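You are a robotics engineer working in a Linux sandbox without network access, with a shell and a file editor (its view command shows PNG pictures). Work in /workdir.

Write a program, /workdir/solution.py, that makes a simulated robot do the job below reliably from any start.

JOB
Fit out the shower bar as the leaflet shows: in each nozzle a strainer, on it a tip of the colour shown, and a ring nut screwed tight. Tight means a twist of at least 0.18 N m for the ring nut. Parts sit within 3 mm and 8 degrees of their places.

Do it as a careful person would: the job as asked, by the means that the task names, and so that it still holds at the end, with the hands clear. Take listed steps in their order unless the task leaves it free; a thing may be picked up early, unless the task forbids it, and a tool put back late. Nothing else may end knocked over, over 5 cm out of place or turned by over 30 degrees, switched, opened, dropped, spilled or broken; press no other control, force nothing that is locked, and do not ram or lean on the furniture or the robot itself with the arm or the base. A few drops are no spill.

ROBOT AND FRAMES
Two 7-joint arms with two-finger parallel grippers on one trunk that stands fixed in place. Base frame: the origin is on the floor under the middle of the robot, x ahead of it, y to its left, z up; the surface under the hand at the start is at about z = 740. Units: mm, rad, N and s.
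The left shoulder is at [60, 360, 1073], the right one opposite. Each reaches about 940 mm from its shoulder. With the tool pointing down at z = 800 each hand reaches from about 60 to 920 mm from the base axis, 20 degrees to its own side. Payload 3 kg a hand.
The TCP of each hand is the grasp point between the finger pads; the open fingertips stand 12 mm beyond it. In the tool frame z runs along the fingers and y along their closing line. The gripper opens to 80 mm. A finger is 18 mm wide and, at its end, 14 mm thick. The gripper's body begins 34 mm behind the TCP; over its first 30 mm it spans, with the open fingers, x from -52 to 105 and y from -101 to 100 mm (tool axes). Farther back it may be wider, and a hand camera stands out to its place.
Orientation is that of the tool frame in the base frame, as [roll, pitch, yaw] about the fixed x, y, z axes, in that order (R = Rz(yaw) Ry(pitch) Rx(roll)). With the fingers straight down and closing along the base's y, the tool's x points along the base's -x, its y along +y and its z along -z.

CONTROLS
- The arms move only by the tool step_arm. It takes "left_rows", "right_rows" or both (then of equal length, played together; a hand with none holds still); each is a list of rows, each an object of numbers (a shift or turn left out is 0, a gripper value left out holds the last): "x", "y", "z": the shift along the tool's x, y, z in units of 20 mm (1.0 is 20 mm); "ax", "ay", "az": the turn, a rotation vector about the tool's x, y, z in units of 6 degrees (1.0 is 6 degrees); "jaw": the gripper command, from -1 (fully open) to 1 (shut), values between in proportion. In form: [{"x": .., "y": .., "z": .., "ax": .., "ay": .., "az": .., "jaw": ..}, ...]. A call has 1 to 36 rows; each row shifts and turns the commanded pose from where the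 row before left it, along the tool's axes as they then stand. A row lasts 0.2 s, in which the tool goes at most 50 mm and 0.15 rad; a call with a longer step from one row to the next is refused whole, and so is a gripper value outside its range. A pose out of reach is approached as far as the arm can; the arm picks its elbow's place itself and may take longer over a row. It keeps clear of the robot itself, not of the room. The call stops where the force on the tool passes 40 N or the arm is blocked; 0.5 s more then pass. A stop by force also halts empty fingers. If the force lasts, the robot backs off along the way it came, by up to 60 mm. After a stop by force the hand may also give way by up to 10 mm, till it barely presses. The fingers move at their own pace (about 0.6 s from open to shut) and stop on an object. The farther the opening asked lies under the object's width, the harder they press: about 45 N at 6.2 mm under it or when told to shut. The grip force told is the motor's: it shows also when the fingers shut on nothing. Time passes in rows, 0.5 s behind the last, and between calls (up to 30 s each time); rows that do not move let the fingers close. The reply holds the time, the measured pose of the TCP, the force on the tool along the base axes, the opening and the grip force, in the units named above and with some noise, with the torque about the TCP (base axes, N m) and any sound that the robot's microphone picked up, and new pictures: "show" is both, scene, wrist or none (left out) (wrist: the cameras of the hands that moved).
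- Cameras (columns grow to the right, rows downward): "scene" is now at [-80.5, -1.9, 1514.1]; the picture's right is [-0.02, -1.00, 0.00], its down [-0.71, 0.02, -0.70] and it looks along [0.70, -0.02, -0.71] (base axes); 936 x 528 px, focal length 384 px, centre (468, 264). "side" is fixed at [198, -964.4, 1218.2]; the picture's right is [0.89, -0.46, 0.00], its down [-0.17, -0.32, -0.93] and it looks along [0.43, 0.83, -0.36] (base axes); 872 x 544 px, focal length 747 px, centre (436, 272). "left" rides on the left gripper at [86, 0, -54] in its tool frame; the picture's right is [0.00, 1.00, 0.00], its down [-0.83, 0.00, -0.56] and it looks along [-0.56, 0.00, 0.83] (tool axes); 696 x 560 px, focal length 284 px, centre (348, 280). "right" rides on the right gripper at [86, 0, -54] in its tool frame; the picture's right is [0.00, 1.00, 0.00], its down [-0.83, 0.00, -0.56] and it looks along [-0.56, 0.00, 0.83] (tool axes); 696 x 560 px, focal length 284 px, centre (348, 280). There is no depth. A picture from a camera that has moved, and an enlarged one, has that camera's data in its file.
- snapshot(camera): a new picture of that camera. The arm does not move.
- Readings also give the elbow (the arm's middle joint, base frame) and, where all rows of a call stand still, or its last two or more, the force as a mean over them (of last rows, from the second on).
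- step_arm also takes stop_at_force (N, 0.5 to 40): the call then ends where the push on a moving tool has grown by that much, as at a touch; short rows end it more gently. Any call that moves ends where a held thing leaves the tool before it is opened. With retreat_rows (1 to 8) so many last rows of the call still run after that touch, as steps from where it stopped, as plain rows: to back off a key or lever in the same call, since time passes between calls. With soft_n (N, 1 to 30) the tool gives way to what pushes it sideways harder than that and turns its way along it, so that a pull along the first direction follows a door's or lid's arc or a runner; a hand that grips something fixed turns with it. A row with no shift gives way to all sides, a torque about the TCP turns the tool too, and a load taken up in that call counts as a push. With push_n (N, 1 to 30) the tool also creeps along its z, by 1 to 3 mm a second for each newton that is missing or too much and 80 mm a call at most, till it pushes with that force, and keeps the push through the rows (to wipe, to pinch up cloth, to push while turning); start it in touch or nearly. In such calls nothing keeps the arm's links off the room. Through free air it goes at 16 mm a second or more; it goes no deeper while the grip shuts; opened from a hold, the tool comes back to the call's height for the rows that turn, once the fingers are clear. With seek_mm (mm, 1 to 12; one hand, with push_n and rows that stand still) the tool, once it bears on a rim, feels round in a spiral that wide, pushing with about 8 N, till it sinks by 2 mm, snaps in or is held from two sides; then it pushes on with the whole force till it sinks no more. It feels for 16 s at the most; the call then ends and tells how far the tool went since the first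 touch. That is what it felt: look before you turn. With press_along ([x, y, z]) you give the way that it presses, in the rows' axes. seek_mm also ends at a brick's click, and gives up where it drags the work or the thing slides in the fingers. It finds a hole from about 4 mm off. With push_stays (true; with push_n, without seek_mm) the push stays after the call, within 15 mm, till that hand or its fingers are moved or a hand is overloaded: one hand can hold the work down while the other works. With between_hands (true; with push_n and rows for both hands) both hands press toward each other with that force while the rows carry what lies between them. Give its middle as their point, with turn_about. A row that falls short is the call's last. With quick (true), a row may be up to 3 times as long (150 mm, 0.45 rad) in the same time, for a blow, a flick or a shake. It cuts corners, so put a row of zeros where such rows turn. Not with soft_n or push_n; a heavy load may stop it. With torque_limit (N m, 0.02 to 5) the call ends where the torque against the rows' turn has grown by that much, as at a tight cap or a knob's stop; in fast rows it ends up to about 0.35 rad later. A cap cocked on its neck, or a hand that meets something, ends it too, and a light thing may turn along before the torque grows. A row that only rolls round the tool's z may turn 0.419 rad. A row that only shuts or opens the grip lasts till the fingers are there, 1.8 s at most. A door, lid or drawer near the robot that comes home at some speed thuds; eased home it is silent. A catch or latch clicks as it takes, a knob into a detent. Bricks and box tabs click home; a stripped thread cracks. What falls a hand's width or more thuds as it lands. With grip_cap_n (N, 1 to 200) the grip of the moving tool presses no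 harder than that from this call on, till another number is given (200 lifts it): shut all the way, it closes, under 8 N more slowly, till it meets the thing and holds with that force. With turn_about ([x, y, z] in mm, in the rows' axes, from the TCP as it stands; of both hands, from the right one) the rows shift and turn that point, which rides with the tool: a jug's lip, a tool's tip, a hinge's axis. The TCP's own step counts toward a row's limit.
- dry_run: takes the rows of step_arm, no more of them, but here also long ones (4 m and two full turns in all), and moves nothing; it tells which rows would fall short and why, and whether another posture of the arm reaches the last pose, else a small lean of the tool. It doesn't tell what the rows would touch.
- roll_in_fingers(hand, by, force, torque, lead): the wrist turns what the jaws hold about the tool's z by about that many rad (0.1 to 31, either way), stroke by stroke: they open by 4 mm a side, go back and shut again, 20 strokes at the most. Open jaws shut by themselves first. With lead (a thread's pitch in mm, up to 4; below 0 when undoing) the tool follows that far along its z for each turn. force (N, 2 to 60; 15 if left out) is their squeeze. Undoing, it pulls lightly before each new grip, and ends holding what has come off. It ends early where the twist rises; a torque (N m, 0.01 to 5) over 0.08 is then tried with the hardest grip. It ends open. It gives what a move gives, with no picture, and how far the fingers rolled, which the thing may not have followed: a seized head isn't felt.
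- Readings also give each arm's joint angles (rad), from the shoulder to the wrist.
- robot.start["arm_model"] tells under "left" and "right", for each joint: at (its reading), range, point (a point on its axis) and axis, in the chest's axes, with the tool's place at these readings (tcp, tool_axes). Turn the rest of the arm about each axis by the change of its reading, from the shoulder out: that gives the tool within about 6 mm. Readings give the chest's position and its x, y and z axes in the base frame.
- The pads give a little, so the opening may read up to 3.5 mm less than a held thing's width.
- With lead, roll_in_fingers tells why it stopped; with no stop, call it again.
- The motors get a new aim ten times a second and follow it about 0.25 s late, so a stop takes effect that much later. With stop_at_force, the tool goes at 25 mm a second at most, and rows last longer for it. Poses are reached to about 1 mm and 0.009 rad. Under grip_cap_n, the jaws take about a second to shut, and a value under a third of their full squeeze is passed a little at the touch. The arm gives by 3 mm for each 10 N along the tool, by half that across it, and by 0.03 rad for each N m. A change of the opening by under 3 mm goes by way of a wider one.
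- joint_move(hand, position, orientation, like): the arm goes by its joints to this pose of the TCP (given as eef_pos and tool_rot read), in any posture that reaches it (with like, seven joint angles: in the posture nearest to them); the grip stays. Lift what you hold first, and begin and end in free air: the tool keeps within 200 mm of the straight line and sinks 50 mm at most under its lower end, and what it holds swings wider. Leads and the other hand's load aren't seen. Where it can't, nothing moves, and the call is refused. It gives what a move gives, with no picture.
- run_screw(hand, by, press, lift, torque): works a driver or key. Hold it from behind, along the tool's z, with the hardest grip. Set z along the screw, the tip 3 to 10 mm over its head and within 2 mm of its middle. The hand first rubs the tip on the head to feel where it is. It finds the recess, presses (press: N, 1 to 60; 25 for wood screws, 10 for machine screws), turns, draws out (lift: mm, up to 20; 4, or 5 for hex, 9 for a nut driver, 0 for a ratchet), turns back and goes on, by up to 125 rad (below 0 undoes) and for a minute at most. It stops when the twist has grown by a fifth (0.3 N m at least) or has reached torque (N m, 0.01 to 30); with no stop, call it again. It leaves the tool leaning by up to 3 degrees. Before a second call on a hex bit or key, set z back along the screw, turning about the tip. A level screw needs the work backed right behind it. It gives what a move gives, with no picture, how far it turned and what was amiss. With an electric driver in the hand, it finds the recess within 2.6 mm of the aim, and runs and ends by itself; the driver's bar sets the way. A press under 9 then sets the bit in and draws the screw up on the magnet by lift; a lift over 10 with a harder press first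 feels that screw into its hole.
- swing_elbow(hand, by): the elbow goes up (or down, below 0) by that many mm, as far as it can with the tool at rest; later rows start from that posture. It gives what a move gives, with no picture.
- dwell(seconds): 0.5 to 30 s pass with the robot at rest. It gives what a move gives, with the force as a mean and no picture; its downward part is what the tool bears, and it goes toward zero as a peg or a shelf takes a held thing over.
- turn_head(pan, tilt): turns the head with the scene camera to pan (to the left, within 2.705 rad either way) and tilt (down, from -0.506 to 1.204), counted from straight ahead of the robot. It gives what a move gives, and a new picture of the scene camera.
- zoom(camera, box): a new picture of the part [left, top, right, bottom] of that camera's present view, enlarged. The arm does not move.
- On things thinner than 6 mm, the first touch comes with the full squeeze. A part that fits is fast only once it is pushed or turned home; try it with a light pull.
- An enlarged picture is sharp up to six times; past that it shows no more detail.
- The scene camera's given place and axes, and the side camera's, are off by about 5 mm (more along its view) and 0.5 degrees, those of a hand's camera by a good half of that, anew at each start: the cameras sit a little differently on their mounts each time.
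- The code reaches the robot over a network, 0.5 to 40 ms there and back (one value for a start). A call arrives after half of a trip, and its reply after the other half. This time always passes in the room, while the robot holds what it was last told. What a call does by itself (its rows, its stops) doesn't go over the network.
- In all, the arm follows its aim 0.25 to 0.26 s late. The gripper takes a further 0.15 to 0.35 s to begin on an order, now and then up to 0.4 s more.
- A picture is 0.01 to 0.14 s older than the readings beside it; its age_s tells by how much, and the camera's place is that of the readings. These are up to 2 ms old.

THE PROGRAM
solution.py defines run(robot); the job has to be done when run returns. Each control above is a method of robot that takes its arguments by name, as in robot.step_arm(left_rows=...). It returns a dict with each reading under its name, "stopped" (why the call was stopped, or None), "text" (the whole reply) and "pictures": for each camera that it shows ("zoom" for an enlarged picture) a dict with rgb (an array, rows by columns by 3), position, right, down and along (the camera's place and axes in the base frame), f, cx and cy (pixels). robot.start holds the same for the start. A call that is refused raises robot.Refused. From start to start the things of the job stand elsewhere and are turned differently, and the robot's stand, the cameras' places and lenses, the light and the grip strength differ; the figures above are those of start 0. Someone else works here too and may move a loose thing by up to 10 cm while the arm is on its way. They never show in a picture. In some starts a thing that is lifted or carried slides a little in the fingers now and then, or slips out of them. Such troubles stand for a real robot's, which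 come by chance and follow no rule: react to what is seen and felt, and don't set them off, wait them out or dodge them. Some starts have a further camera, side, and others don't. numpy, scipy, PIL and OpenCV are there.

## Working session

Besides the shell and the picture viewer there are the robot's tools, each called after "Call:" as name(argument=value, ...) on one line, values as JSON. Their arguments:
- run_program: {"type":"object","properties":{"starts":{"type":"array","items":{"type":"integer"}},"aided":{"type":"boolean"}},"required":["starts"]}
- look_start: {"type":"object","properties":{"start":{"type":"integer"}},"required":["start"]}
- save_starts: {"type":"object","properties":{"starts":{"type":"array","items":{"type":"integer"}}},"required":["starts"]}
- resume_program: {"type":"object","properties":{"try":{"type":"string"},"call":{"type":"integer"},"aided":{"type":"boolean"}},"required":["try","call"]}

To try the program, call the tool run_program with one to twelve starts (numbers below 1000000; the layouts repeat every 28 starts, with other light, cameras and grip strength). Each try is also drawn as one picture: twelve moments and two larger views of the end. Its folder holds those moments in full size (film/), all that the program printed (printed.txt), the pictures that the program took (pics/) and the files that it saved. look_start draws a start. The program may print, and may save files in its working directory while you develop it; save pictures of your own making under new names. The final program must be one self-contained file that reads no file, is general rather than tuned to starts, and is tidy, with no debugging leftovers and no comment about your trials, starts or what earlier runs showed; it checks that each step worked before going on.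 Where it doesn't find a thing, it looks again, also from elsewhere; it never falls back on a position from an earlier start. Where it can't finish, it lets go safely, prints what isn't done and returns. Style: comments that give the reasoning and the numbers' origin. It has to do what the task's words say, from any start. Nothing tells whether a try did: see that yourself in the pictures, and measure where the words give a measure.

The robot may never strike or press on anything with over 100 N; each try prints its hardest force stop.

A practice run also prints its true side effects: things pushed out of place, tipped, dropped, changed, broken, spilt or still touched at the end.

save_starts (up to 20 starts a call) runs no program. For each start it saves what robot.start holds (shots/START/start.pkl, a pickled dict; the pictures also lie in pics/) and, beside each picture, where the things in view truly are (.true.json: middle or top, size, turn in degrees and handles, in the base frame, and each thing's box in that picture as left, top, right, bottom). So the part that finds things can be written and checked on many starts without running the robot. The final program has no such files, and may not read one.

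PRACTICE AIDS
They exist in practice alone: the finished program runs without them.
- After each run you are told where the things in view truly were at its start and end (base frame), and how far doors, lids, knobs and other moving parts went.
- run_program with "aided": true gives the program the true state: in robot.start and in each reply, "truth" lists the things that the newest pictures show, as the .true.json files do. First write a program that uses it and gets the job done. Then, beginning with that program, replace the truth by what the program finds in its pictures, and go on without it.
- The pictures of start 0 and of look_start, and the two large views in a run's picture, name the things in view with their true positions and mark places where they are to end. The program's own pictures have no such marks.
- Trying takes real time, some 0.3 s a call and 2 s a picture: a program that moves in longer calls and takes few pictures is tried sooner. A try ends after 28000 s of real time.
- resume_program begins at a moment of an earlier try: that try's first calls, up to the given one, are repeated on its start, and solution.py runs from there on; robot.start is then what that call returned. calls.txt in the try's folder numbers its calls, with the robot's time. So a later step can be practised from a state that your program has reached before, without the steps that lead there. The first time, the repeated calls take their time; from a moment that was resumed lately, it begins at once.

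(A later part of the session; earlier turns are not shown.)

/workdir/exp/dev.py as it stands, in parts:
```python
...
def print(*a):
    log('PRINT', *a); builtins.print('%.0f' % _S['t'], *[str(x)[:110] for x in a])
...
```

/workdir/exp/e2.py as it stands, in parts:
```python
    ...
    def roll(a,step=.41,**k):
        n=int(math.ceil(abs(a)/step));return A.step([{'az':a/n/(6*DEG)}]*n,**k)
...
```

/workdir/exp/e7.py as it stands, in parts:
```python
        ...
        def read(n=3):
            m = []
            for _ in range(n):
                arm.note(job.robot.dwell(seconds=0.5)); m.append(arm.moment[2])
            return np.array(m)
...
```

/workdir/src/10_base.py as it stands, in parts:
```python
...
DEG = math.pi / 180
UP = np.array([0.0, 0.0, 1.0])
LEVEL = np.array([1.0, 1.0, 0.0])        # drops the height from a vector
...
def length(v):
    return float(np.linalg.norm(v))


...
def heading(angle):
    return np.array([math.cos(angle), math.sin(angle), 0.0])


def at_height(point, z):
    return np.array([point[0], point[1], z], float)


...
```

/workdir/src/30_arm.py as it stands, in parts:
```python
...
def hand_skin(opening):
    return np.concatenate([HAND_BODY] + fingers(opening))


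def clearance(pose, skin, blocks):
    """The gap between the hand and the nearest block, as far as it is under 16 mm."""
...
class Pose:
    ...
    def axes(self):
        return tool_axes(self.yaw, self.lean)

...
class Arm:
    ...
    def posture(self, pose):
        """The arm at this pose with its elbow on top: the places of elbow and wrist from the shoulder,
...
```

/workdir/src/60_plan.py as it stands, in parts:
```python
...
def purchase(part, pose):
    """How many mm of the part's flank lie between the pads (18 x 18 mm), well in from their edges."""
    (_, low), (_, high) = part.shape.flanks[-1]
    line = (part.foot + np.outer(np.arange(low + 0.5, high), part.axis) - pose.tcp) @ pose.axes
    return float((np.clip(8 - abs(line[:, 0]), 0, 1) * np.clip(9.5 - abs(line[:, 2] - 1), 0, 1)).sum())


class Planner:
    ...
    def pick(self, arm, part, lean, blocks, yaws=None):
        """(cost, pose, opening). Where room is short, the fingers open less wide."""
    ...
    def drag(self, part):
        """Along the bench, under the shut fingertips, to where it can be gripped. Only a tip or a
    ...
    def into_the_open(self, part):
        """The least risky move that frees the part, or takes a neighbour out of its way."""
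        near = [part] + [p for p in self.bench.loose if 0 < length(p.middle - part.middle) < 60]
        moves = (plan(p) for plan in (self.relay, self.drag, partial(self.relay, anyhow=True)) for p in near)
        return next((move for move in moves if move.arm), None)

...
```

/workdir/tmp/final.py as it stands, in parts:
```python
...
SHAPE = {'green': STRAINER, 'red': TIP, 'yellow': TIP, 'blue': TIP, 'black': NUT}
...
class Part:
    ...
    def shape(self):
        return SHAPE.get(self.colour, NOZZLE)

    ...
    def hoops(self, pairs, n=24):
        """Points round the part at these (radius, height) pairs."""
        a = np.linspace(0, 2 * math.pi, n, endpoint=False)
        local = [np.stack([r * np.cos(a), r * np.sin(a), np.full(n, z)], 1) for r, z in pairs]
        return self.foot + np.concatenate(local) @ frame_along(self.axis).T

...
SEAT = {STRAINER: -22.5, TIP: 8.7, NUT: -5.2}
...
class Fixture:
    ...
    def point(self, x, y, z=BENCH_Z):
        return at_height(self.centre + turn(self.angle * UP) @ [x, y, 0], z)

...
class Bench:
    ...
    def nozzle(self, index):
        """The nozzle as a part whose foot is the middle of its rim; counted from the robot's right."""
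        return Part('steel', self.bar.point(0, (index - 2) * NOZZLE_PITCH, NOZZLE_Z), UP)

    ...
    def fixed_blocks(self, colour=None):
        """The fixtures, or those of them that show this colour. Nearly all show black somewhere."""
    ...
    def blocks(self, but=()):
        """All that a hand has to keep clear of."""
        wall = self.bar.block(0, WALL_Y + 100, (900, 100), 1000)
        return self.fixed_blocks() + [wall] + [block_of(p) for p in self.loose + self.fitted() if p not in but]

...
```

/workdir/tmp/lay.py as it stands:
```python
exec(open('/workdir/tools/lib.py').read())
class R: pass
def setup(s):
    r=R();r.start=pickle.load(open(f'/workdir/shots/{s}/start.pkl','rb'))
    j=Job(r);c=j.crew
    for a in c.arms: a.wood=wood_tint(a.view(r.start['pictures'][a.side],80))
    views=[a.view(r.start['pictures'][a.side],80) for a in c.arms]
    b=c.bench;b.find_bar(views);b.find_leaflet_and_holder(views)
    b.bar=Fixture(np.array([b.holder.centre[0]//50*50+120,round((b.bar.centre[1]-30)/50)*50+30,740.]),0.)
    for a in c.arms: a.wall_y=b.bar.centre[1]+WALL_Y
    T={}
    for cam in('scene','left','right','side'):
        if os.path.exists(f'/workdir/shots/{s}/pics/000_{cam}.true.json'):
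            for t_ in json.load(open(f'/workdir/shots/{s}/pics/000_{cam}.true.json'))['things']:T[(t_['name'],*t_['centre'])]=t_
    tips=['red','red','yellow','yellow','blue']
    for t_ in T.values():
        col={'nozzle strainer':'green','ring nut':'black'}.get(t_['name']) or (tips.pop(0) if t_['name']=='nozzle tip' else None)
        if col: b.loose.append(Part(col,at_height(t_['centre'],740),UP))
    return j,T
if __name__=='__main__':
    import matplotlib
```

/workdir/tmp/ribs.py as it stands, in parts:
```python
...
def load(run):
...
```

```bash
cd /workdir && cat > tmp/t11.py <<'EOF'
# offline: a fallen part against the pipe, with or without a standing neighbour touching it
exec(open('/workdir/tmp/lay.py').read().split("if __name__")[0])
import time
def _p(p): return 'None' if p is None else 'y%.0f l%.0f' % (p.yaw / DEG, p.lean / DEG)
rng=np.random.default_rng(int(sys.argv[2]))
j,T=setup(int(sys.argv[1])); b=j.bench
def lay(col,t,at,a):
    p=Part(col,at_height(at,760),math.sin(t)*heading(a)+math.cos(t)*UP)
    p.foot+=at_height(at,0)-p.middle*LEVEL
    p.foot[2]+=740-p.hoops(p.shape.section)[:,2].min(); return p
def skin(p):
    s=p.shape.section; d=np.concatenate([np.linspace(a,c,5) for a,c in zip(s,np.roll(s,-1,0))]); return p.hoops(d,36)
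def gap_fixed(p):
    pts=skin(p); q=(pts-b.bar.centre); pipe=(np.hypot(q[:,0],q[:,2]-25)-16.8).min()
    return min([pipe]+[bl.clearance(pts) for bl in b.fixed_blocks()[1:]])
from scipy.spatial.distance import cdist
for k in range(int(sys.argv[3])):
    filled=rng.integers(3)
    for i in range(5): b.stacks[i]=[Part(c,b.nozzle(i).foot+SEAT[SHAPE[c]]*UP,UP) for c in ('green','red','black')[:filled+1]]
    col,t=[('red',99),('green',81),('black',90),('red',99),('black',180)][k%5]; t*=DEG
    while True:
        p=lay(col,t,b.bar.point(rng.uniform(-45,-15),rng.uniform(-150,150)),rng.uniform(0,6.28))
        if 0<gap_fixed(p)<5: break
    b.loose=[p]
    if k%2:
        c2=['black','yellow','green'][rng.integers(3)]
        for _ in range(5000):
            q=lay(c2,0,p.middle+rng.uniform(20,42)*heading(rng.uniform(0,6.28)),0)
            if gap_fixed(q)>0 and 0.8<cdist(skin(p),skin(q)).min()<3 and length((q.middle-p.middle)*LEVEL)>p.shape.radius+q.shape.radius-4: b.loose.append(q);break
    head='%s t%.0f f%d %s ax%.0f'%(col,t/DEG,filled,(p.middle-b.bar.centre)[:2].round(),math.atan2(p.axis[1],p.axis[0])/DEG)+''.join(' +%s%s'%(q.colour,(q.middle-b.bar.centre)[:2].round()) for q in b.loose[1:])
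    out=[];t0=time.time()
    for n in range(4):
        m=j.planner.into_the_open(p)
        if not m: out.append('NONE');break
        if m.drag is not None:
            m.part.foot=m.part.foot+m.drag; out.append('DRAG %s %s %s'%(m.part.colour,m.drag[:2].round(),_p(m.pick))); continue
        g=clearance(m.pick,hand_skin(m.opening),b.blocks([m.part]))
        out.append('%s %s[%s gap%.1f hold%.1f askew%.0f c%.0f]'%(m.part.colour,m.arm.side[0],_p(m.pick),g,purchase(m.part,m.pick),math.asin(min(1,abs(m.part.axis@m.pick.axes[:,1])))/DEG,m.cost))
        b.loose.remove(m.part)
        if m.part is p: break
    print(head,'::',*out,'%.0fs'%(time.time()-t0),flush=True)
EOF
nproc; for i in 1 2 3 4; do (OMP_NUM_THREADS=1 timeout 500 python3 tmp/t11.py $((i*2-1)) $i 20 > tmp/t11_$i.txt 2>&1 &) ; done; sleep 240; cat tmp/t11_*.txt
```

```text
2
red t99 f1 [-30. 144.] ax-14 :: red l[y-164 l-22 gap2.5 hold6.3 askew30 c50] 18s
green t81 f1 [-37. 102.] ax-177 +green[-39. 122.] :: green r[y23 l22 gap1.8 hold2.5 askew19 c52] 27s
black t90 f1 [-39. 149.] ax88 :: black l[y-177 l-7 gap5.7 hold14.6 askew84 c30] 19s
red t99 f0 [-32.  49.] ax164 +black[-56.  37.] :: black r[y28 l4 gap7.0 hold10.7 askew0 c9] red r[y172 l-16 gap8.4 hold7.9 askew8 c26] 33s
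black t180 f0 [ -39. -110.] ax-178 :: black l[y-202 l-46 gap4.1 hold5.0 askew0 c45] 17s
red t99 f2 [ -29. -105.] ax-13 +yellow[ -54. -113.] :: DRAG yellow [-46. -39.] y30 l0 red r[y177 l-15 gap6.8 hold7.8 askew9 c33] 29s
green t81 f1 [-28.  36.] ax90 :: green r[y180 l-5 gap8.1 hold8.0 askew81 c26] 24s
black t90 f1 [-41. 145.] ax1 +yellow[-61. 123.] :: black l[y-169 l-10 gap3.1 hold15.5 askew10 c33] 24s
red t99 f2 [-29. -22.] ax44 :: red r[y180 l-10 gap5.8 hold7.9 askew43 c44] 24s
black t180 f1 [-36.  94.] ax168 +yellow[-62. 109.] :: black l[y-180 l-28 gap3.3 hold18.4 askew0 c40] 6s
red t99 f2 [-27.  69.] ax68 :: red l[y-180 l-18 gap4.7 hold7.6 askew66 c39] 24s
green t81 f0 [-30.  58.] ax122 +green[-55.  63.] :: green l[y-160 l-0 gap7.5 hold7.9 askew0 c9] green l[y-171 l-10 gap7.2 hold7.6 askew65 c35] 32s
black t90 f1 [ -39. -130.] ax-62 :: black l[y-159 l-43 gap2.4 hold10.7 askew83 c42] 19s
red t99 f1 [-27. -65.] ax-10 +green[-48. -55.] :: red r[y161 l-21 gap0.9 hold4.1 askew9 c55] 25s
black t180 f0 [-38.  30.] ax157 :: black r[y180 l-48 gap5.9 hold17.2 askew0 c35] 3s
red t99 f1 [-26. -84.] ax-22 +yellow[-27. -61.] :: NONE 47s
green t81 f1 [-32. -84.] ax-38 :: green l[y-180 l-6 gap3.4 hold7.6 askew38 c44] 20s
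black t90 f0 [ -38. -100.] ax44 +black[ -60. -124.] :: black r[y180 l-5 gap2.4 hold8.7 askew44 c46] 20s
red t99 f2 [-25. -83.] ax-71 :: red l[y-181 l-13 gap2.8 hold7.2 askew68 c40] 21s
black t180 f1 [-36. -40.] ax-137 +yellow[-47. -12.] :: DRAG black [-10. -59.] y-180 l0 black l[y0 l28 gap12.4 hold18.4 askew0 c33] 22s
red t99 f2 [-33.   5.] ax155 :: red r[y167 l-25 gap5.0 hold7.3 askew12 c32] 26s
green t81 f0 [ -36. -150.] ax-10 +green[ -65. -146.] :: green r[y180 l0 gap5.5 hold8.0 askew0 c10] NONE 9s
black t90 f0 [-41.  60.] ax105 :: black r[y190 l-7 gap8.5 hold22.0 askew85 c25] 17s
red t99 f1 [-27. -91.] ax65 +green[ -36. -110.] :: green r[y183 l-0 gap2.5 hold4.2 askew0 c18] red r[y175 l-11 gap5.1 hold7.5 askew68 c37] 64s
black t180 f1 [-35.  -6.] ax34 :: black l[y-180 l-28 gap4.2 hold18.4 askew0 c39] 5s
red t99 f1 [-29. 126.] ax-157 +green[-47. 115.] :: green l[y-141 l-31 gap4.6 hold6.6 askew0 c18] red l[y-173 l-23 gap3.8 hold7.6 askew15 c36] 43s
green t81 f2 [-25. -28.] ax95 :: green r[y180 l-10 gap4.8 hold7.4 askew80 c31] 28s
black t90 f2 [-36. -38.] ax-85 +green[-52. -66.] :: black r[y180 l-10 gap0.0 hold8.4 askew85 c52] 28s
red t99 f2 [-30. 143.] ax29 :: red l[y-166 l-22 gap2.5 hold5.2 askew15 c45] 25s
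green t81 f2 [-35. -83.] ax-172 +yellow[-63. -83.] :: green l[y-172 l-32 gap2.5 hold8.0 askew0 c37] 1s
black t90 f1 [-35.  40.] ax-156 :: black r[y14 l21 gap7.7 hold7.7 askew10 c22] 21s
red t99 f1 [-30. 120.] ax131 +yellow[-30.  92.] :: red l[y-203 l-3 gap-0.0 hold3.2 askew26 c64] 24s
black t180 f2 [-36.   9.] ax-22 :: black l[y-180 l-32 gap4.8 hold18.7 askew0 c37] 6s
red t99 f1 [-24. -54.] ax-59 +yellow[-51. -45.] :: yellow r[y180 l0 gap6.5 hold8.0 askew0 c9] red r[y182 l-8 gap3.6 hold7.5 askew59 c43] 23s
green t81 f0 [-33. -24.] ax51 :: green r[y180 l-5 gap6.4 hold7.4 askew50 c40] 16s
black t90 f0 [-35.  77.] ax-87 +green[-63.  89.] :: black l[y-180 l-4 gap6.5 hold22.0 askew87 c25] 18s
red t99 f0 [-32. 144.] ax156 :: red l[y-171 l-6 gap3.3 hold5.2 askew33 c44] 14s
black t180 f0 [-36.  29.] ax-97 +green[-63.  41.] :: black l[y-180 l-4 gap7.3 hold18.0 askew0 c55] 5s
red t99 f1 [-30.   5.] ax31 :: red r[y191 l-16 gap4.2 hold7.6 askew20 c39] 20s
green t81 f0 [-36.  59.] ax-31 +black[-65.  45.] :: black r[y20 l-0 gap4.8 hold11.5 askew0 c11] green l[y-180 l-5 gap6.6 hold7.2 askew31 c37] 32s
black t90 f2 [-35. -42.] ax-27 :: black r[y176 l-11 gap7.4 hold15.7 askew24 c36] 26s
```

```bash
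cd /workdir && pkill -f t11.py; cat src/*.py exp/dev.py > solution.py
```

```text
(no output)
```

Call:
run_program(starts=[14,16,19,30], aided=true)

```text
start 14: the program ran to its end; ended at 1331 s after 880 calls; force stops 2, the hardest at 111 N; side effects: none; picture: runs/041_start14/film.png
truly, at the start (base frame, mm): nozzle strainer middle [544.0, 182.0, 758.0], turned 144.0 degrees; nozzle tip middle [727.0, 114.0, 751.0], turned -11.0 degrees; nozzle strainer middle [598.0, 158.0, 758.0], turned -118.0 degrees; nozzle tip middle [799.0, 257.0, 751.0], turned 18.0 degrees; nozzle strainer middle [586.0, 252.0, 758.0], turned -23.0 degrees; nozzle tip middle [823.0, -185.0, 751.0], turned 47.0 degrees; nozzle strainer middle [700.0, 432.0, 758.0], turned 24.0 degrees; nozzle strainer middle [803.0, 312.0, 758.0], turned -75.0 degrees; nozzle tip middle [679.0, -112.0, 751.0], turned -48.0 degrees; ring nut middle [762.0, -233.0, 753.0], turned 107.0 degrees; ring nut middle [647.0, 13.0, 753.0], turned 49.0 degrees; ring nut middle [621.0, -262.0, 753.0], turned 137.0 degrees; ring nut middle [552.0, -248.0, 753.0], turned -10.0 degrees; ring nut middle [731.0, 30.0, 753.0], turned -34.0 degrees; strainer holder middle [660.0, 265.0, 747.0], turned -90.0 degrees; leaflet middle [955.0, 117.0, 873.0], turned -83.0 degrees
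truly, at the end (base frame, mm): nozzle strainer middle [770.0, -40.0, 804.0], turned 128.0 degrees; nozzle tip middle [771.0, 170.0, 828.0], turned -5.0 degrees; nozzle strainer middle [771.0, -110.0, 804.0], turned -149.0 degrees; nozzle tip middle [770.0, 100.0, 828.0], turned -32.0 degrees; nozzle strainer middle [770.0, 30.0, 804.0], turned -38.0 degrees; nozzle tip middle [770.0, 30.0, 828.0], turned 99.0 degrees; nozzle strainer middle [771.0, 170.0, 804.0], turned 6.0 degrees; nozzle tip middle [770.0, -40.0, 828.0], turned -166.0 degrees; nozzle strainer middle [770.0, 100.0, 804.0], turned -79.0 degrees; nozzle tip middle [771.0, -110.0, 828.0], turned -51.0 degrees; ring nut middle [770.0, 30.0, 812.0], turned 72.0 degrees; ring nut middle [770.0, 100.0, 812.0], turned 28.0 degrees; ring nut middle [770.0, -110.0, 812.0], turned 130.0 degrees; ring nut middle [770.0, -40.0, 812.0], turned -14.0 degrees; ring nut middle [770.0, 170.0, 812.0], turned 65.0 degrees; strainer holder middle [660.0, 265.0, 747.0], turned -90.0 degrees
257 the yellow tip is not between the fingers
309 the yellow tip is not between the fingers
1331 The shower bar is fitted out.

start 16: the program ran to its end; ended at 1319 s after 933 calls; force stops 0; side effects: none; picture: runs/041_start16/film.png
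truly, at the start (base frame, mm): nozzle strainer middle [587.0, 42.0, 758.0], turned -86.0 degrees; nozzle tip middle [783.0, 130.0, 751.0], turned -91.0 degrees; nozzle strainer middle [787.0, 183.0, 758.0], turned -92.0 degrees; nozzle tip middle [868.0, 142.0, 751.0], turned 166.0 degrees; nozzle strainer middle [621.0, 187.0, 758.0], turned -47.0 degrees; nozzle tip middle [739.0, -547.0, 751.0], turned -139.0 degrees; nozzle strainer middle [695.0, -42.0, 758.0], turned 116.0 degrees; nozzle tip middle [777.0, -235.0, 751.0], turned -76.0 degrees; nozzle strainer middle [620.0, -135.0, 758.0], turned -57.0 degrees; nozzle tip middle [793.0, -172.0, 751.0], turned 9.0 degrees; ring nut middle [619.0, -201.0, 753.0], turned -130.0 degrees; ring nut middle [807.0, -361.0, 753.0], turned -140.0 degrees; ring nut middle [693.0, -183.0, 753.0], turned 78.0 degrees; ring nut middle [902.0, -371.0, 753.0], turned 30.0 degrees; ring nut middle [596.0, -528.0, 753.0], turned -133.0 degrees; strainer holder middle [710.0, 115.0, 747.0], turned -90.0 degrees
truly, at the end (base frame, mm): nozzle strainer middle [820.0, -120.0, 804.0], turned -119.0 degrees; nozzle tip middle [821.0, 20.0, 828.0], turned -108.0 degrees; nozzle strainer middle [820.0, -50.0, 804.0], turned -137.0 degrees; nozzle tip middle [820.0, -50.0, 828.0], turned -164.0 degrees; nozzle strainer middle [821.0, 20.0, 804.0], turned -34.0 degrees; nozzle tip middle [819.0, -120.0, 828.0], turned -117.0 degrees; nozzle strainer middle [821.0, -190.0, 804.0], turned 102.0 degrees; nozzle tip middle [821.0, -189.0, 828.0], turned 160.0 degrees; nozzle strainer middle [820.0, -259.0, 804.0], turned -57.0 degrees; nozzle tip middle [820.0, -260.0, 828.0], turned 5.0 degrees; ring nut middle [820.0, -120.0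, 812.0], turned -137.0 degrees; ring nut middle [820.0, -190.0, 812.0], turned 155.0 degrees; ring nut middle [820.0, 20.0, 812.0], turned 98.0 degrees; ring nut middle [820.0, -50.0, 812.0], turned 3.0 degrees; ring nut middle [820.0, -260.0, 812.0], turned -124.0 degrees; strainer holder middle [710.0, 115.0, 747.0], turned -90.0 degrees
996 the ring nut is no longer in the fingers as it was
1319 The shower bar is fitted out.

start 19: the program ran to its end; ended at 930 s after 662 calls; force stops 0; side effects: sb nut2 on the floor; picture: runs/041_start19/film.png
truly, at the start (base frame, mm): nozzle strainer middle [516.0, 151.0, 758.0], turned 165.0 degrees; nozzle tip middle [572.0, 2.0, 751.0], turned -75.0 degrees; nozzle strainer middle [790.0, 331.0, 758.0], turned 160.0 degrees; nozzle tip middle [569.0, 99.0, 751.0], turned -103.0 degrees; nozzle strainer middle [662.0, 111.0, 758.0], turned 128.0 degrees; nozzle tip middle [812.0, 23.0, 751.0], turned -39.0 degrees; nozzle strainer middle [585.0, -129.0, 758.0], turned 40.0 degrees; nozzle tip middle [811.0, -68.0, 751.0], turned -170.0 degrees; nozzle strainer middle [593.0, 214.0, 758.0], turned 85.0 degrees; nozzle tip middle [680.0, -115.0, 751.0], turned -134.0 degrees; ring nut middle [711.0, 24.0, 753.0], turned -50.0 degrees; ring nut middle [911.0, -211.0, 753.0], turned 162.0 degrees; ring nut middle [642.0, -30.0, 753.0], turned -60.0 degrees; ring nut middle [683.0, -328.0, 753.0], turned -120.0 degrees; ring nut middle [651.0, -260.0, 753.0], turned 105.0 degrees; strainer holder middle [660.0, 265.0, 747.0], turned -90.0 degrees
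truly, at the end (base frame, mm): nozzle strainer middle [770.0, 30.0, 804.0], turned 164.0 degrees; nozzle tip middle [770.0, 170.0, 828.0], turned -70.0 degrees; nozzle strainer middle [770.0, 170.0, 804.0], turned 143.0 degrees; nozzle tip middle [769.0, 100.0, 828.0], turned -87.0 degrees; nozzle strainer middle [771.0, -40.0, 804.0], turned 113.0 degrees; nozzle tip middle [770.0, 30.0, 828.0], turned -24.0 degrees; nozzle strainer middle [770.0, -109.0, 804.0], turned 22.0 degrees; nozzle tip middle [771.0, -40.0, 828.0], turned 174.0 degrees; nozzle strainer middle [769.0, 100.0, 804.0], turned 81.0 degrees; nozzle tip middle [770.0, -109.0, 828.0], turned -138.0 degrees; ring nut middle [711.0, 24.0, 753.0], turned -50.0 degrees; ring nut middle [770.0, 170.0, 812.0], turned 117.0 degrees; ring nut middle [916.0, -1135.0, 18.0], turned 10.0 degrees; ring nut middle [770.0, -110.0, 812.0], turned -81.0 degrees; ring nut middle [651.0, -260.0, 753.0], turned 105.0 degrees; strainer holder middle [660.0, 265.0, 747.0], turned -90.0 degrees
652 stopped in row 10 (left hand): the held thing left the tool; the commanded pose is now the measured one
927 Stopping: nowhere to be seen: ring nut
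930 Not done (nozzles from the right): no ring nut on nozzle 2, no ring nut on nozzle 3, no ring nut on nozzle 4

start 30: the program ran to its end; ended at 1030 s after 683 calls; force stops 0; side effects: none; picture: runs/041_start30/film.png
truly, at the start (base frame, mm): nozzle strainer middle [776.0, 202.0, 758.0], turned -45.0 degrees; nozzle tip middle [540.0, 180.0, 751.0], turned -32.0 degrees; nozzle strainer middle [722.0, 168.0, 758.0], turned 45.0 degrees; nozzle tip middle [565.0, -136.0, 751.0], turned 68.0 degrees; nozzle strainer middle [623.0, 321.0, 758.0], turned 172.0 degrees; nozzle tip middle [663.0, -349.0, 751.0], turned -44.0 degrees; nozzle strainer middle [680.0, -163.0, 758.0], turned -14.0 degrees; nozzle tip middle [617.0, -67.0, 751.0], turned -114.0 degrees; nozzle strainer middle [628.0, 29.0, 758.0], turned -176.0 degrees; nozzle tip middle [747.0, -147.0, 751.0], turned 2.0 degrees; ring nut middle [714.0, -45.0, 753.0], turned 93.0 degrees; ring nut middle [776.0, -345.0, 753.0], turned 164.0 degrees; ring nut middle [577.0, -6.0, 753.0], turned 12.0 degrees; ring nut middle [715.0, -434.0, 753.0], turned 161.0 degrees; ring nut middle [612.0, -209.0, 753.0], turned -108.0 degrees; strainer holder middle [660.0, 165.0, 747.0], turned -90.0 degrees
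truly, at the end (base frame, mm): nozzle strainer middle [770.0, 0.0, 804.0], turned -58.0 degrees; nozzle tip middle [771.0, 70.0, 828.0], turned -37.0 degrees; nozzle strainer middle [770.0, -69.0, 804.0], turned 29.0 degrees; nozzle tip middle [771.0, -140.0, 828.0], turned 50.0 degrees; nozzle strainer middle [770.0, 71.0, 804.0], turned 150.0 degrees; nozzle tip middle [770.0, -69.0, 828.0], turned -33.0 degrees; nozzle strainer middle [770.0, -209.0, 804.0], turned -17.0 degrees; nozzle tip middle [769.0, 0.0, 828.0], turned -121.0 degrees; nozzle strainer middle [771.0, -140.0, 804.0], turned 166.0 degrees; nozzle tip middle [770.0, -209.0, 828.0], turned -16.0 degrees; ring nut middle [770.0, 0.0, 812.0], turned 58.0 degrees; ring nut middle [770.0, -140.0, 812.0], turned -155.0 degrees; ring nut middle [770.0, 70.0, 812.0], turned 0.0 degrees; ring nut middle [770.0, -210.0, 812.0], turned 173.0 degrees; ring nut middle [770.0, -70.0, 812.0], turned -127.0 degrees; strainer holder middle [660.0, 165.0, 747.0], turned -90.0 degrees
113 stopped in row 14 (right hand): the held thing left the tool; the commanded pose is now the measured one
1030 The shower bar is fitted out.
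```

```bash
cd /workdir && grep -v any_pose runs/041_start14/log.txt | awk '$1+0>=225 && $1+0<=375' | cut -c1-330
```

```text
 227.4   play 6 {'stop_at_force': 4} [486.7  60.1 766.9] y-180 l-2 err [-0.2  0.9 -0.5] w 14.7 g 19.5 F [-0.2  0.1 -0.5] M [-0.04  0.03  0.01] 
 229.8   play 8 {'stop_at_force': 2.5} [487.1  60.1 760.3] y-180 l-2 err [0.2 0.9 0.9] w 14.7 g 19.7 F [ 0.9 -0.1  0. ] M [ 0.04 -0.01  0.  ] stopped in row 8 (left hand): the force on the tool changed by as much as was asked; 
 229.8   let_go
 232.2  fetch Move(41.0 left yellow [793.   57.9 739.9] t0.6 pick [800.1  58.  763.5] y-180 l-0 op 30 put None noz None drag None)
 243.5   route l [800.1  58.  864.1] y-180 l-0 err [-0.7  1.1  0.3] q [ 0.2  1.2  0.4  0.8 -0.4  1.2 -2.6] elb 29 wall 456
 245.1   #76 fetch yellow [793.1  58.  739.9] t0.4 d [0.14 0.1  0.02] s 0.65 truth [0.8 0.9 0.1] t0
 255.8   play 1 {'stop_at_force': 5} [799.8  58.6 768.3] y-180 l-0 err [-0.3  0.6  0.8] w 28.9 g 0.0 F [-0.1 -0.2 -0.8] M [-0.02 -0.02 -0.02] stopped in row 1 (left hand): the force on the tool changed by as much as was asked; 
 257.1  PRINT the yellow tip is not between the fingers
 257.1  free_hands
 257.1  examine yellow [793.   57.9 739.9] t0.6
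 264.5   route l [779.2  63.7 855.9] y-67 l-7 err [0.  0.1 0.2] q [ 0.4  1.1  0.1  0.8 -0.2  1.3 -0.7] elb 10 wall 481
 269.4   route l [779.2  63.7 855.9] y23 l-7 err [ 0.5  0.3 -0.7] q [ 0.4  1.1 -0.   0.8  0.1  1.3  0.7] elb 1 wall 476
 269.4   #77 examine yellow [793.2  57.9 739.7] t1.0 d [ 0.27 -0.   -0.21] s 0.30 truth [0.8 0.9 0.3] t0
 269.4  fetch Move(40.5 left yellow [793.2  57.9 739.7] t1.0 pick [800.3  58.1 763.7] y-180 l-0 op 30 put None noz None drag None)
 287.3   route l [800.3  58.1 864.1] y-180 l-0 err [0.7 0.1 0. ] q [ 0.2  1.2  0.4  0.7 -0.4  1.2 -2.6] elb 25 wall 461
 288.9   #96 fetch yellow [792.8  57.7 739.7] t0.7 d [-0.39 -0.24  0.01] s 0.64 truth [1.2 1.2 0.3] t0
 301.9   play 1 {'stop_at_force': 5} [800.1  57.9 765. ] y-180 l-0 err [-0.2 -0.2 -0.7] w 29.4 g 0.0 F [10.7 -4.4 -2.2] M [0.13 0.38 0.05] stopped in row 1 (left hand): the force on the tool changed by as much as was asked; 
 305.1   play 1 {} [798.5  59.9 766.2] y-180 l2 err [-1.6  2.  -1.8] w 29.4 g 0.1 F [ 98.  -35.6 -39.3] M [ 0.53  3.23 -0.65] stopped in row 1 (left hand): the force on the tool passed its limit at 111 N (the re
 305.6   play 1 {} [795.6  64.3 772.9] y-180 l2 err [-2.9  4.4  5.2] w 29.4 g 0.0 F [0.9 1.4 2.4] M [-0.09  0.11 -0.04] stopped in row 1 (left hand): the force on the tool passed its limit at 110 N (the re
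 309.1  PRINT the yellow tip is not between the fingers
 309.1  free_hands
 309.1  examine yellow [793.2  57.9 739.7] t1.0
 317.0   route l [779.3  63.8 855.7] y-67 l-7 err [ 0.  -1.  -0.9] q [ 0.4  1.1  0.1  0.8 -0.1  1.3 -0.7] elb 2 wall 490
 321.8   route l [779.3  63.8 855.7] y23 l-7 err [-0.8  0.2 -0.9] q [ 0.4  1.1 -0.1  0.8  0.1  1.3  0.7] elb -3 wall 480
 321.8   #97 examine yellow [795.1  62.7 739.7] t0.3 d [ 1.9   4.74 -0.03] s 0.31 truth [0.8 0.4 0.3] t0
 321.8  fetch Move(22.4 left yellow [795.1  62.7 739.7] t0.3 pick [802.2  62.6 760.4] y0 l1 op 30 put None noz None drag None)
 333.8   route l [802.2  62.6 864.1] y0 l1 err [ 0.4  0.5 -0.4] q [ 0.4  1.1 -0.   0.8  0.   1.2  0.4] elb -1 wall 483
 335.4   #116 fetch yellow [795.6  62.3 739.6] t0.3 d [ 0.46 -0.34 -0.01] s 0.13 truth [0.4 0.7 0.4] t0
 350.4   play 1 {'grip_cap_n': 6} [802.2  62.7 760.8] y-0 l1 err [0.  0.1 0.4] w 15.2 g 16.1 F [ 0.   0.2 -1.2] M [-0.01  0.01  0.03] stopped in row 1 (left hand): the held thing left the tool; the commanded pose is now
 351.6   play 1 {'grip_cap_n': 20} [802.2  62.7 760.8] y-0 l1 err [0. 0. 0.] w 14.8 g 20.3 F [-1.1 -0.5 -0.1] M [-0.02  0.03 -0.02] 
 351.6   #117 fetch yellow [791.5  60.2 739.6] t0.7 d [-3.66 -2.49 -0.06] s 0.01 truth [4.6 2.8 0.4] t0
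 354.1  put_down
 358.9   route l [526.9 -89.9 785.9] y0 l1 err [-1.3  0.9 -0.1] q [ 0.7  0.7  0.   1.8 -0.   0.6  0.8] elb 4 wall 544
 358.9   #118 check_grip yellow [519.5 -89.2 765.1] t2.2 d [0.85 0.27 0.24] s 0.65 truth [ 1.   0.2 -0.1] t2
 362.5   play 6 {'stop_at_force': 4} [527.5 -90.4 767.1] y0 l-1 err [-0.5 -0.2 -0.3] w 14.8 g 20.5 F [ 1.1 -0.8 -0.3] M [ 0.01 -0.01  0.01] 
 365.0   play 8 {'stop_at_force': 2.5} [527.2 -90.2 760.5] y-0 l-1 err [-0.8  0.   1.1] w 14.8 g 20.5 F [-0.4  0.5  0.4] M [-0.05 -0.02 -0.03] stopped in row 8 (left hand): the force on the tool changed by as much as was asked; 
 365.0   let_go
 367.4  fetch Move(0.8 left green [698.9 431.5 740. ] t0.0 pick [698.9 431.5 773. ] y0 l0 op 36 put [768.6 169.9 824.5] y-15 l0 noz 4 drag None)
 373.9   route l [698.9 431.5 864. ] y0 l0 err [-1.6  0.9  0.8] q [-0.   0.6 -0.1  1.9  0.1  0.7 -0.2] elb -15 wall 350
```

```bash
cd /workdir && grep -v any_pose runs/041_start19/log.txt | awk '$1+0>=625 && $1+0<=700' | cut -c1-330; for s in 14 16 19 30; do echo == $s; grep -E "TWISTS|RIBS|screw " runs/041_start$s/log.txt | cut -c1-400; done
```

```text
 631.0   route l [768.6 169.7 855.7] y80 l0 err [-0.6  0.   0.5] q [ 0.4  0.8 -0.2  1.4  0.2  0.9  1.6] elb -26 wall 459
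 631.0   #127 look black [768.5 169.5 798.5] t0.4 d [ 0.05 -0.65 -0.31] s 0.45 truth [1.5 0.5 0.7] t0
 631.0   RIBS 27 true 117.0 err 0.25 z 798.5
 631.0  fetch Move(0.8 left black [640.6 -29.3 740. ] t0.0 pick [640.6 -29.3 762. ] y-30 l0 op 49 put [768.7  99.7 825.8] y-30 l0 noz 3 drag None)
 637.0   route l [640.6 -29.3 864. ] y-30 l0 err [-0.7  0.4 -0.5] q [ 0.4  0.7  0.2  1.6 -0.2  0.9  0.2] elb 26 wall 486
 638.6   #128 fetch black [640.3 -30.2 740. ] t0.1 d [-0.3  -0.92  0.  ] s 0.50 truth [1.7 0.2 0.2] t0
 638.6   #129 fetch black [640.4 -30.2 765.5] t179.9 d [ 0.05 -0.01 -0.1 ] s 0.28 truth [1.6 0.2 0.3] t0
 647.5   play 1 {'grip_cap_n': 20} [640.3 -30.2 761.5] y-30 l-0 err [ 0.9  0.  -0.5] w 35.2 g 21.8 F [0.7 0.4 0.2] M [-0.01 -0.01  0.01] 
 647.5   #130 fetch black [640.4 -30.1 740. ] t0.6 d [ 0.14  0.11 -0.  ] s 0.51 truth [1.6 0.2 0.2] t0
 649.0  fit
 651.5   play 11 {} [758.1  91.5 887.8] y-30 l-0 err [-9.8 -8.8 -2.6] w 0.0 g 17.4 F [ 0.7  2.2 -0.8] M [-0.11  0.06  0.03] stopped in row 10 (left hand): the held thing left the tool; the commanded pose is no
 651.5   route l [767.8 100.4 890.4] y-30 l-0 err [-9.8 -8.8 -2.6] q [ 0.3  0.8  0.1  1.3 -0.1  1.  -0.1] elb 17 wall 447
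 651.5  PRINT stopped in row 10 (left hand): the held thing left the tool; the commanded pose is now the measured one
 651.5  free_hands
 657.2  fetch Move(1.0 right black [ 682.3 -327.8  740. ] t0.0 pick [ 682.3 -327.8  762. ] y-45 l0 op 49 put [ 769.1 -110.3  825.8] y15 l0 noz 0 drag None)
 662.5   route l [530. 480. 980.] y0 l0 err [0.2 0.  1.9] q [-0.2 -0.1 -0.1  2.4 -0.   0.8 -0.2] elb 4 wall 337
 665.6   route r [ 682.3 -327.8  864. ] y-45 l0 err [-0.3  0.8 -1. ] q [ 0.1  0.5 -0.1  1.9  0.1  0.7  0.8] elb 9 wall 1057
 667.2   #131 fetch black [ 682. -328.  740.] t0.1 d [-0.7   0.13  0.01] s 0.61 truth [1.  0.  0.2] t0
 667.2   #132 fetch black [ 682.  -328.1  765.6] t179.9 d [-0.03  0.    0.01] s 0.37 truth [1.  0.  0.2] t0
 672.3   play 1 {'grip_cap_n': 20} [ 682.4 -328.2  762. ] y-45 l-0 err [ 0.4 -0.2 -0. ] w 35.8 g 21.8 F [ 0.2 -0.3  0.4] M [-0.01  0.01  0.02] 
 672.3   #133 fetch black [ 682.3 -327.6  740. ] t0.3 d [ 0.33  0.44 -0.  ] s 0.56 truth [1.7 0.6 0.2] t0
 673.7  fit
 677.8   route r [ 768.3 -109.8  890.6] y15 l0 err [ 0.2 -0.3 -0.6] q [ 0.2  0.8  0.1  1.3 -0.1  1.   0.1] elb -17 wall 998
 677.8   #134 check_grip black [ 768.3 -109.8  867.8] t0.0 d [-0.09 -0.04  0.02] s 0.55 truth [ 1.7 -0.1  0.4] t1
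 677.8   #135 fit red [ 768.8 -109.6  816.7] t0.1 d [ 0.51  0.33 -0.01] s 0.59 truth [1.2 0.6 0.3] t0
 689.2   play 39 {'stop_at_force': 8.0} [ 769.1 -110.5  825. ] y15 l0 err [-0.  -1.4 -0.4] w 35.8 g 21.8 F [-2.2 -3.1  0.8] M [0.01 0.03 0.02] stopped in row 3 (right hand): the force on the tool changed by as much as was asked;
 689.2   let_go
 690.3    NUTYAW (49.8,) -60 > -60 hand 15
 691.6   #136 fit black [ 768.2 -110.6  802.6] t0.9 d [-0.79 -0.29 -0.24] s 0.47 truth [1.6 0.6 0.6] t0
 691.6  screw 0
== 14
 698.7  screw 1
 706.2   RIBS 4 true 3.0 err 0.75 z 802.9
 783.7   TWISTS g 28.5 -1:0.12 -3:0.12 -5:0.19 -7:0.22 -8:0.31(21.75) -10:0.26 -10:0.26 -11:0.31(19.75) -11:0.22 -11:0.22 -11:0.05 -11:0.06 -11:0.34(18.50) -12:0.41(18.25) -14:0.43(16.25)
 794.5   RIBS 14 true -14.0 err -2.25 z 799.3
 827.3  screw 0
 834.1   RIBS 1 true 150.0 err 1.0 z 803.1
 902.9   TWISTS g 33.1 144:0.12 142:0.12 140:0.19 138:0.24 136:0.38(16.00) 134:0.42(14.50) 132:0.29 131:0.65(10.75)
 914.0   RIBS 8 true 130.0 err -2.0 z 799.4
 952.6  screw 3
 958.3   RIBS 20 true 49.0 err 1.0 z 802.7
1038.0   TWISTS g 28.7 45:-0.01 43:0.11 41:0.12 40:0.12 38:0.26 37:0.25 36:0.28 36:0.20 35:0.23 35:0.03 35:0.03 35:0.24 34:0.37(3.50) 33:0.31(2.75) 31:0.41(1.25) 30:0.52(29.75) 28:0.57(28.25)
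1049.6   RIBS 28 true 28.0 err 0.25 z 799.1
1083.1  screw 2
1092.8   RIBS 0 true 90.0 err 0.25 z 802.6
1166.7   TWISTS g 33.7 99:0.23 97:0.24 95:0.25 93:0.05 91:0.03 89:0.07 87:0.07 85:0.08 83:0.12 81:0.23 79:0.29 77:0.37(17.00) 76:0.39(16.25) 74:0.34(13.75) 72:0.52(12.50)
1177.9   RIBS 15 true 72.0 err 3.25 z 798.4
1239.2  screw 4
1245.0   RIBS 30 true 90.0 err -0.25 z 802.9
1315.4   TWISTS g 33.5 81:0.15 79:0.22 77:0.18 75:0.19 74:0.25 72:0.47(11.50) 70:0.52(9.75) 69:0.60(8.50) 67:0.62(6.75) 66:0.58(6.00)
1326.7   RIBS 7 true 65.0 err 1.75 z 799.2
== 16
 559.5  screw 0
 566.5   RIBS 14 true -106.0 err -0.25 z 802.5
 646.3   TWISTS g 33.1 -111:0.14 -113:0.12 -115:0.07 -117:0.12 -119:0.31(1.25) -121:0.26 -121:0.31(29.25) -122:0.30 -122:0.28 -122:0.25 -123:0.25 -123:0.17 -123:0.07 -123:0.12 -123:0.38(27.00) -124:0.46(26.00)
 658.3   RIBS 26 true -124.0 err -0.5 z 798.9
 695.4  screw 1
 703.7   RIBS 25 true 175.0 err -0.25 z 802.9
 782.7   TWISTS g 30.2 172:0.08 170:0.17 168:0.14 168:0.14 167:0.15 167:0.11 167:0.10 166:0.10 164:0.15 162:0.33(11.75) 161:0.29 159:0.39(8.50) 158:0.45(7.75) 157:0.45(6.25) 155:0.48(4.50)
 794.4   RIBS 6 true 155.0 err 0.75 z 798.9
 830.4  screw 2
 837.2   RIBS 3 true -117.0 err 0.0 z 802.9
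 906.0   TWISTS g 33.3 -107:0.24 -109:0.17 -111:0.17 -113:0.27 -115:0.24 -116:0.65(3.50) -116:0.89(3.50)
 916.6   RIBS 4 true -116.0 err -0.25 z 799.0
 956.4   TWISTS g 32.2 -125:0.20 -127:0.23 -129:0.27 -130:0.35(19.25) -132:0.35(17.25) -134:0.29 -135:0.36(14.25) -137:0.61(12.75)
 963.8   RIBS 13 true -137.0 err 0.0 z 798.8
1045.0  screw 3
1048.9   RIBS 22 true 22.0 err 0.0 z 802.8
1145.1   TWISTS g 33.0 14:0.10 12:0.15 10:0.25 8:0.39(7.75) 7:0.31(5.75) 5:0.18 3:0.62(2.75)
1151.0   RIBS 3 true 3.0 err 0.0 z 798.6
1197.7  screw 4
1201.7   RIBS 30 true 120.0 err -0.25 z 802.9
1306.8   TWISTS g 31.7 108:0.00 108:0.10 107:0.23 106:0.14 104:0.29 103:0.43(12.75) 101:0.46(10.50) 100:0.40(8.75) 98:0.64(6.50)
1313.7   RIBS 8 true 98.0 err 0.0 z 798.7
== 19
 535.4  screw 4
 541.2   RIBS 15 true 135.0 err 0.25 z 802.4
 619.9   TWISTS g 22.4 139:0.26 137:0.04 134:0.04 132:0.11 130:0.07 129:0.14 126:0.19 125:0.20 123:0.22 121:0.32(1.50) 120:0.35(0.00) 119:0.34(28.50) 118:0.39(28.00) 118:0.29 117:0.37(27.25) 117:0.34(26.75)
 631.0   RIBS 27 true 117.0 err 0.25 z 798.5
 691.6  screw 0
 700.1   RIBS 0 true -60.0 err 0.5 z 802.2
 769.2   TWISTS g 21.8 -68:0.21 -70:0.10 -72:0.28 -74:0.28 -75:0.39(13.25) -77:0.40(11.75) -79:0.45(10.50) -80:0.52(10.00) -81:0.45(9.25) -81:0.45(8.75)
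 780.4   RIBS 9 true -81.0 err -0.25 z 798.6
== 30
 422.8  screw 2
 430.5   RIBS 14 true -107.0 err 0.5 z 803.1
 500.3   TWISTS g 22.1 -114:0.19 -116:0.11 -118:0.18 -120:0.24 -121:0.36(29.00) -123:0.40(27.25) -125:0.47(25.50) -126:0.56(24.00)
 510.8   RIBS 22 true -127.0 err -1.5 z 798.8
 547.3  screw 0
 554.7   RIBS 10 true -170.0 err 0.5 z 803.1
 620.1   TWISTS g 21.9 180:0.15 178:0.31(27.50) 176:0.36(26.25) 175:0.44(24.75) 173:0.37(23.25)
 631.0   RIBS 24 true 173.0 err 1.0 z 798.9
 669.9  screw 1
 677.5   RIBS 13 true -137.0 err 0.25 z 803.0
 743.0   TWISTS g 22.0 -144:0.13 -146:0.13 -148:0.26 -150:0.34(0.50) -152:0.42(28.75) -153:0.41(27.00) -155:0.46(25.50)
 753.3   RIBS 30 true -155.0 err 4.5 z 798.5
 793.9  screw 4
 798.3   RIBS 22 true 21.0 err 1.0 z 802.8
 888.8   TWISTS g 21.8 15:0.13 13:0.16 11:0.23 9:0.17 8:0.26 6:0.29 4:0.44(4.50) 3:0.42(3.25) 3:0.47(3.00) 2:0.43(2.75) 2:0.31(1.75) 1:0.29 1:0.27 1:0.31(0.50) 1:0.21 0:0.23 0:0.20 0:0.20 0:0.19 0:0.20 0:0.03 0:-0.07 0:0.24 0:0.51(0.25)
 902.1   RIBS 30 true 0.0 err -0.25 z 798.8
 933.2  screw 3
 939.7   RIBS 19 true 79.0 err -0.25 z 802.8
1010.9   TWISTS g 21.7 70:0.15 68:0.19 66:0.23 64:0.39(4.25) 63:0.30 61:0.43(1.00) 60:0.42(29.50) 59:0.42(29.00) 58:0.45(27.75)
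1022.8   RIBS 28 true 58.0 err 0.0 z 798.7
```

```bash
cd /workdir && awk '$2+0>=286 && $2+0<=310' runs/041_start14/calls.txt | tr '\n' ';'; echo; cat tmp/probe.py; python3 -c "
import pickle
s=pickle.load(open('shots/14/start.pkl','rb')) if __import__('os').path.exists('shots/14/start.pkl') else pickle.load(open('shots/1/start.pkl','rb'))
for j in s['arm_model']['left']['joints'] if 'joints' in s['arm_model']['left'] else s['arm_model']['left']: print(j)
"
```

```text
195 287.3 s step_arm;196 287.3 s snapshot;197 288.9 s step_arm;198 288.9 s zoom;199 290.1 s step_arm;200 290.9 s step_arm;201 291.6 s step_arm;202 292.3 s step_arm;203 293.0 s step_arm;204 293.7 s step_arm;205 294.4 s step_arm;206 295.1 s step_arm;207 295.8 s step_arm;208 296.5 s step_arm;209 297.2 s step_arm;210 297.9 s step_arm;211 298.6 s step_arm;212 299.3 s step_arm;213 300.0 s step_arm;214 300.7 s step_arm;215 301.9 s step_arm;216 302.6 s step_arm;217 305.1 s step_arm;218 305.6 s step_arm;219 306.3 s step_arm;220 307.0 s step_arm;221 307.7 s step_arm;222 308.4 s step_arm;223 309.1 s step_arm;
def run(robot):
    t = robot.start['text']
    print('\n'.join(l for l in t.split('\n') if not l.startswith(('right_', 'chest', 'head'))))
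at
range
point
axis
slides
tcp
tool_axes
```

```bash
cd /workdir && cp tmp/probe.py solution.py; python3 -c "
import pickle,numpy as np
s=pickle.load(open('shots/1/start.pkl','rb'))
m=s['arm_model']['left']
for k in m: print(k, np.round(np.array(m[k],float),3).tolist())
"
```

```text
at [0.312, 0.088, 0.073, 2.065, -0.008, 0.989, 0.389]
range [[-2.862, 2.862], [-1.728, 1.728], [-2.862, 2.862], [0.105, 3.037], [-2.862, 2.862], [-0.576, 3.124], [-3.648, 2.077]]
point [[60.0, 360.0, 0.0], [60.0, 360.0, 0.0], [86.5, 351.4, 314.8], [162.7, 320.5, 307.5], [501.7, 182.3, 165.3], [501.7, 182.3, 165.3], [583.1, 149.0, 58.3]]
axis [[0.0, 0.0, -1.0], [0.307, 0.952, 0.0], [-0.084, 0.027, -0.996], [0.375, 0.927, -0.006], [-0.773, 0.317, 0.55], [0.379, 0.925, 0.0], [0.0, 0.0, 1.0]]
slides [0.0, 0.0, 0.0, 0.0, 0.0, 0.0, 0.0]
tcp [583.1, 149.0, -41.7]
tool_axes [[-1.0, -0.0, 0.0], [-0.0, 1.0, 0.0], [-0.0, 0.0, -1.0]]
```

Call:
resume_program(try="runs/041_start14", call=217)

```text
start 14: the program ran to its end; ended at 305 s after 0 calls; force stops 1, the hardest at 111 N; side effects: none; picture: runs/042_start14/film.png
truly, at the start (base frame, mm): nozzle strainer middle [544.0, 182.0, 758.0], turned 144.0 degrees; nozzle tip middle [727.0, 114.0, 751.0], turned -11.0 degrees; nozzle strainer middle [598.0, 158.0, 758.0], turned -118.0 degrees; nozzle tip middle [799.0, 257.0, 751.0], turned 18.0 degrees; nozzle strainer middle [586.0, 252.0, 758.0], turned -23.0 degrees; nozzle tip middle [823.0, -185.0, 751.0], turned 47.0 degrees; nozzle strainer middle [700.0, 432.0, 758.0], turned 24.0 degrees; nozzle strainer middle [803.0, 312.0, 758.0], turned -75.0 degrees; nozzle tip middle [679.0, -112.0, 751.0], turned -48.0 degrees; ring nut middle [762.0, -233.0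, 753.0], turned 107.0 degrees; ring nut middle [647.0, 13.0, 753.0], turned 49.0 degrees; ring nut middle [621.0, -262.0, 753.0], turned 137.0 degrees; ring nut middle [552.0, -248.0, 753.0], turned -10.0 degrees; ring nut middle [731.0, 30.0, 753.0], turned -34.0 degrees; strainer holder middle [660.0, 265.0, 747.0], turned -90.0 degrees; leaflet middle [955.0, 117.0, 873.0], turned -83.0 degrees
truly, at the end (base frame, mm): nozzle strainer middle [544.0, 182.0, 758.0], turned 144.0 degrees; nozzle tip middle [491.0, 61.0, 751.0], turned -16.0 degrees; nozzle strainer middle [598.0, 158.0, 758.0], turned -118.0 degrees; nozzle tip middle [799.0, 257.0, 751.0], turned 18.0 degrees; nozzle strainer middle [586.0, 252.0, 758.0], turned -23.0 degrees; nozzle tip middle [823.0, -185.0, 751.0], turned 47.0 degrees; nozzle strainer middle [700.0, 432.0, 758.0], turned 24.0 degrees; nozzle strainer middle [803.0, 312.0, 758.0], turned -75.0 degrees; nozzle tip middle [679.0, -112.0, 751.0], turned -48.0 degrees; ring nut middle [762.0, -233.0, 753.0], turned 107.0 degrees; ring nut middle [647.0, 13.0, 753.0], turned 49.0 degrees; ring nut middle [621.0, -262.0, 753.0], turned 137.0 degrees; ring nut middle [552.0, -248.0, 753.0], turned -10.0 degrees; ring nut middle [731.0, 30.0, 753.0], turned -34.0 degrees; leaflet middle [955.0, 117.0, 873.0], turned -83.0 degrees; strainer holder middle [660.0, 265.0, 747.0], turned -90.0 degrees
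t: 305.1
left_eef_pos: [799.2, 60.5, 765.4]
left_tool_rot: [3.138, 0.031, 0.003]
left_wrist_force: [97.3, -35.9, -39.9]
left_moment: [0.55, 3.22, -0.62]
left_gripper_width: 29.6
left_grip_force: 0.1
left_joint angles: [0.284, 1.464, 0.356, 0.469, -0.358, 1.262, -2.691]
left_elbow: [359.5, 243.8, 1031.2]
left joints allow a turn about the tool's z of: [0.873, -4.887]
stops so far: 1, the hardest at 111 N
stopped in row 1 (left hand): the force on the tool passed its limit at 111 N (the readings are from after the stop); the commanded pose is now the measured one
```

```bash
cd /workdir && grep -v any_pose runs/041_start14/log.txt | awk '$1+0<=232' | grep -E "update|fetch Move|examine|search|PRINT|bar " | cut -c1-420; python3 - <<'EOF'
exec(open('/workdir/tmp/lay.py').read().split("if __name__")[0])
j,T=setup(1); a=j.crew.arms[1]
for tcp,lean in (([799.2,60.5,765.4],0.031),([800.8,58.5,764.2],0),([802.2,62.7,760.8],0.017)):
    for yaw,l in ((-math.pi,lean),(-math.pi,-lean),(0,lean)):
        print(tcp,yaw,l,length(a.posture(Pose(np.array(tcp),yaw,l))[1]))
EOF
```

```text
  54.5  update + green[801. 312.]/4 green[595. 158.]/3 red[724. 113.]/4 red[ 677. -113.]/4 blue[ 820. -185.]/4 black[ 762. -233.]/4 black[727.  30.]/21 black[645.  14.]/3 black[ 621. -263.]/3 -
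  54.5  update + green[699. 431.]/3 green[585. 252.]/3 green[542. 181.]/3 yellow[796. 257.]/4 -
  54.5  bar Fixture(centre=array([769.01,  29.94, 740.  ]), angle=np.float64(0.002786730768256875)) leaflet Fixture(centre=array([861.01, 106.  , 740.  ]), angle=np.float64(0.10471975511965978)) holder Fixture(centre=array([660., 266., 740.]), angle=np.float64(0.0))
  54.5  search
  71.4   update + black[ 553. -236.]/21 -
 135.1   update + yellow[795.  58.]/4 -
 135.1  examine red [725.2 114.8 740. ] t0.0
 150.7   #1 examine red [726.2 113.3 739.8] t0.1 d [ 1.08 -1.46 -0.2 ] s 0.68 truth [0.7 0.7 0.2] t0
 150.7  examine yellow [796.5 258.  740. ] t0.0
 164.5   #20 examine yellow [797.7 256.8 740.3] t0.1 d [ 1.17 -1.2   0.29] s 0.75 truth [ 1.4  0.2 -0.3] t0
 164.5  examine yellow [794.7  58.2 740. ] t0.0
 178.4   #37 examine yellow [792.5  58.8 740.3] t1.4 d [-2.23  0.55  0.31] s 0.22 truth [ 1.3  0.4 -0.3] t0
 192.5   #58 examine yellow [793.   57.9 739.9] t0.6 d [-1.78 -0.31 -0.12] s 0.45 truth [1.  1.  0.1] t0
 192.5  fetch Move(8.3 left red [726.2 113.3 739.8] t0.1 pick [723.5 113.1 759.9] y-175 l-2 op 30 put None noz None drag None)
[799.2, 60.5, 765.4] -3.141592653589793 0.031 722.2585414631101
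[799.2, 60.5, 765.4] -3.141592653589793 -0.031 711.1945224795677
[799.2, 60.5, 765.4] 0 0.031 711.1945224795677
[800.8, 58.5, 764.2] -3.141592653589793 0 719.046991806018
[800.8, 58.5, 764.2] -3.141592653589793 0 719.046991806018
[800.8, 58.5, 764.2] 0 0 719.046991806018
[802.2, 62.7, 760.8] -3.141592653589793 0.017 722.3116141252507
[802.2, 62.7, 760.8] -3.141592653589793 -0.017 716.2552814103655
[802.2, 62.7, 760.8] 0 0.017 716.2552814103655
```

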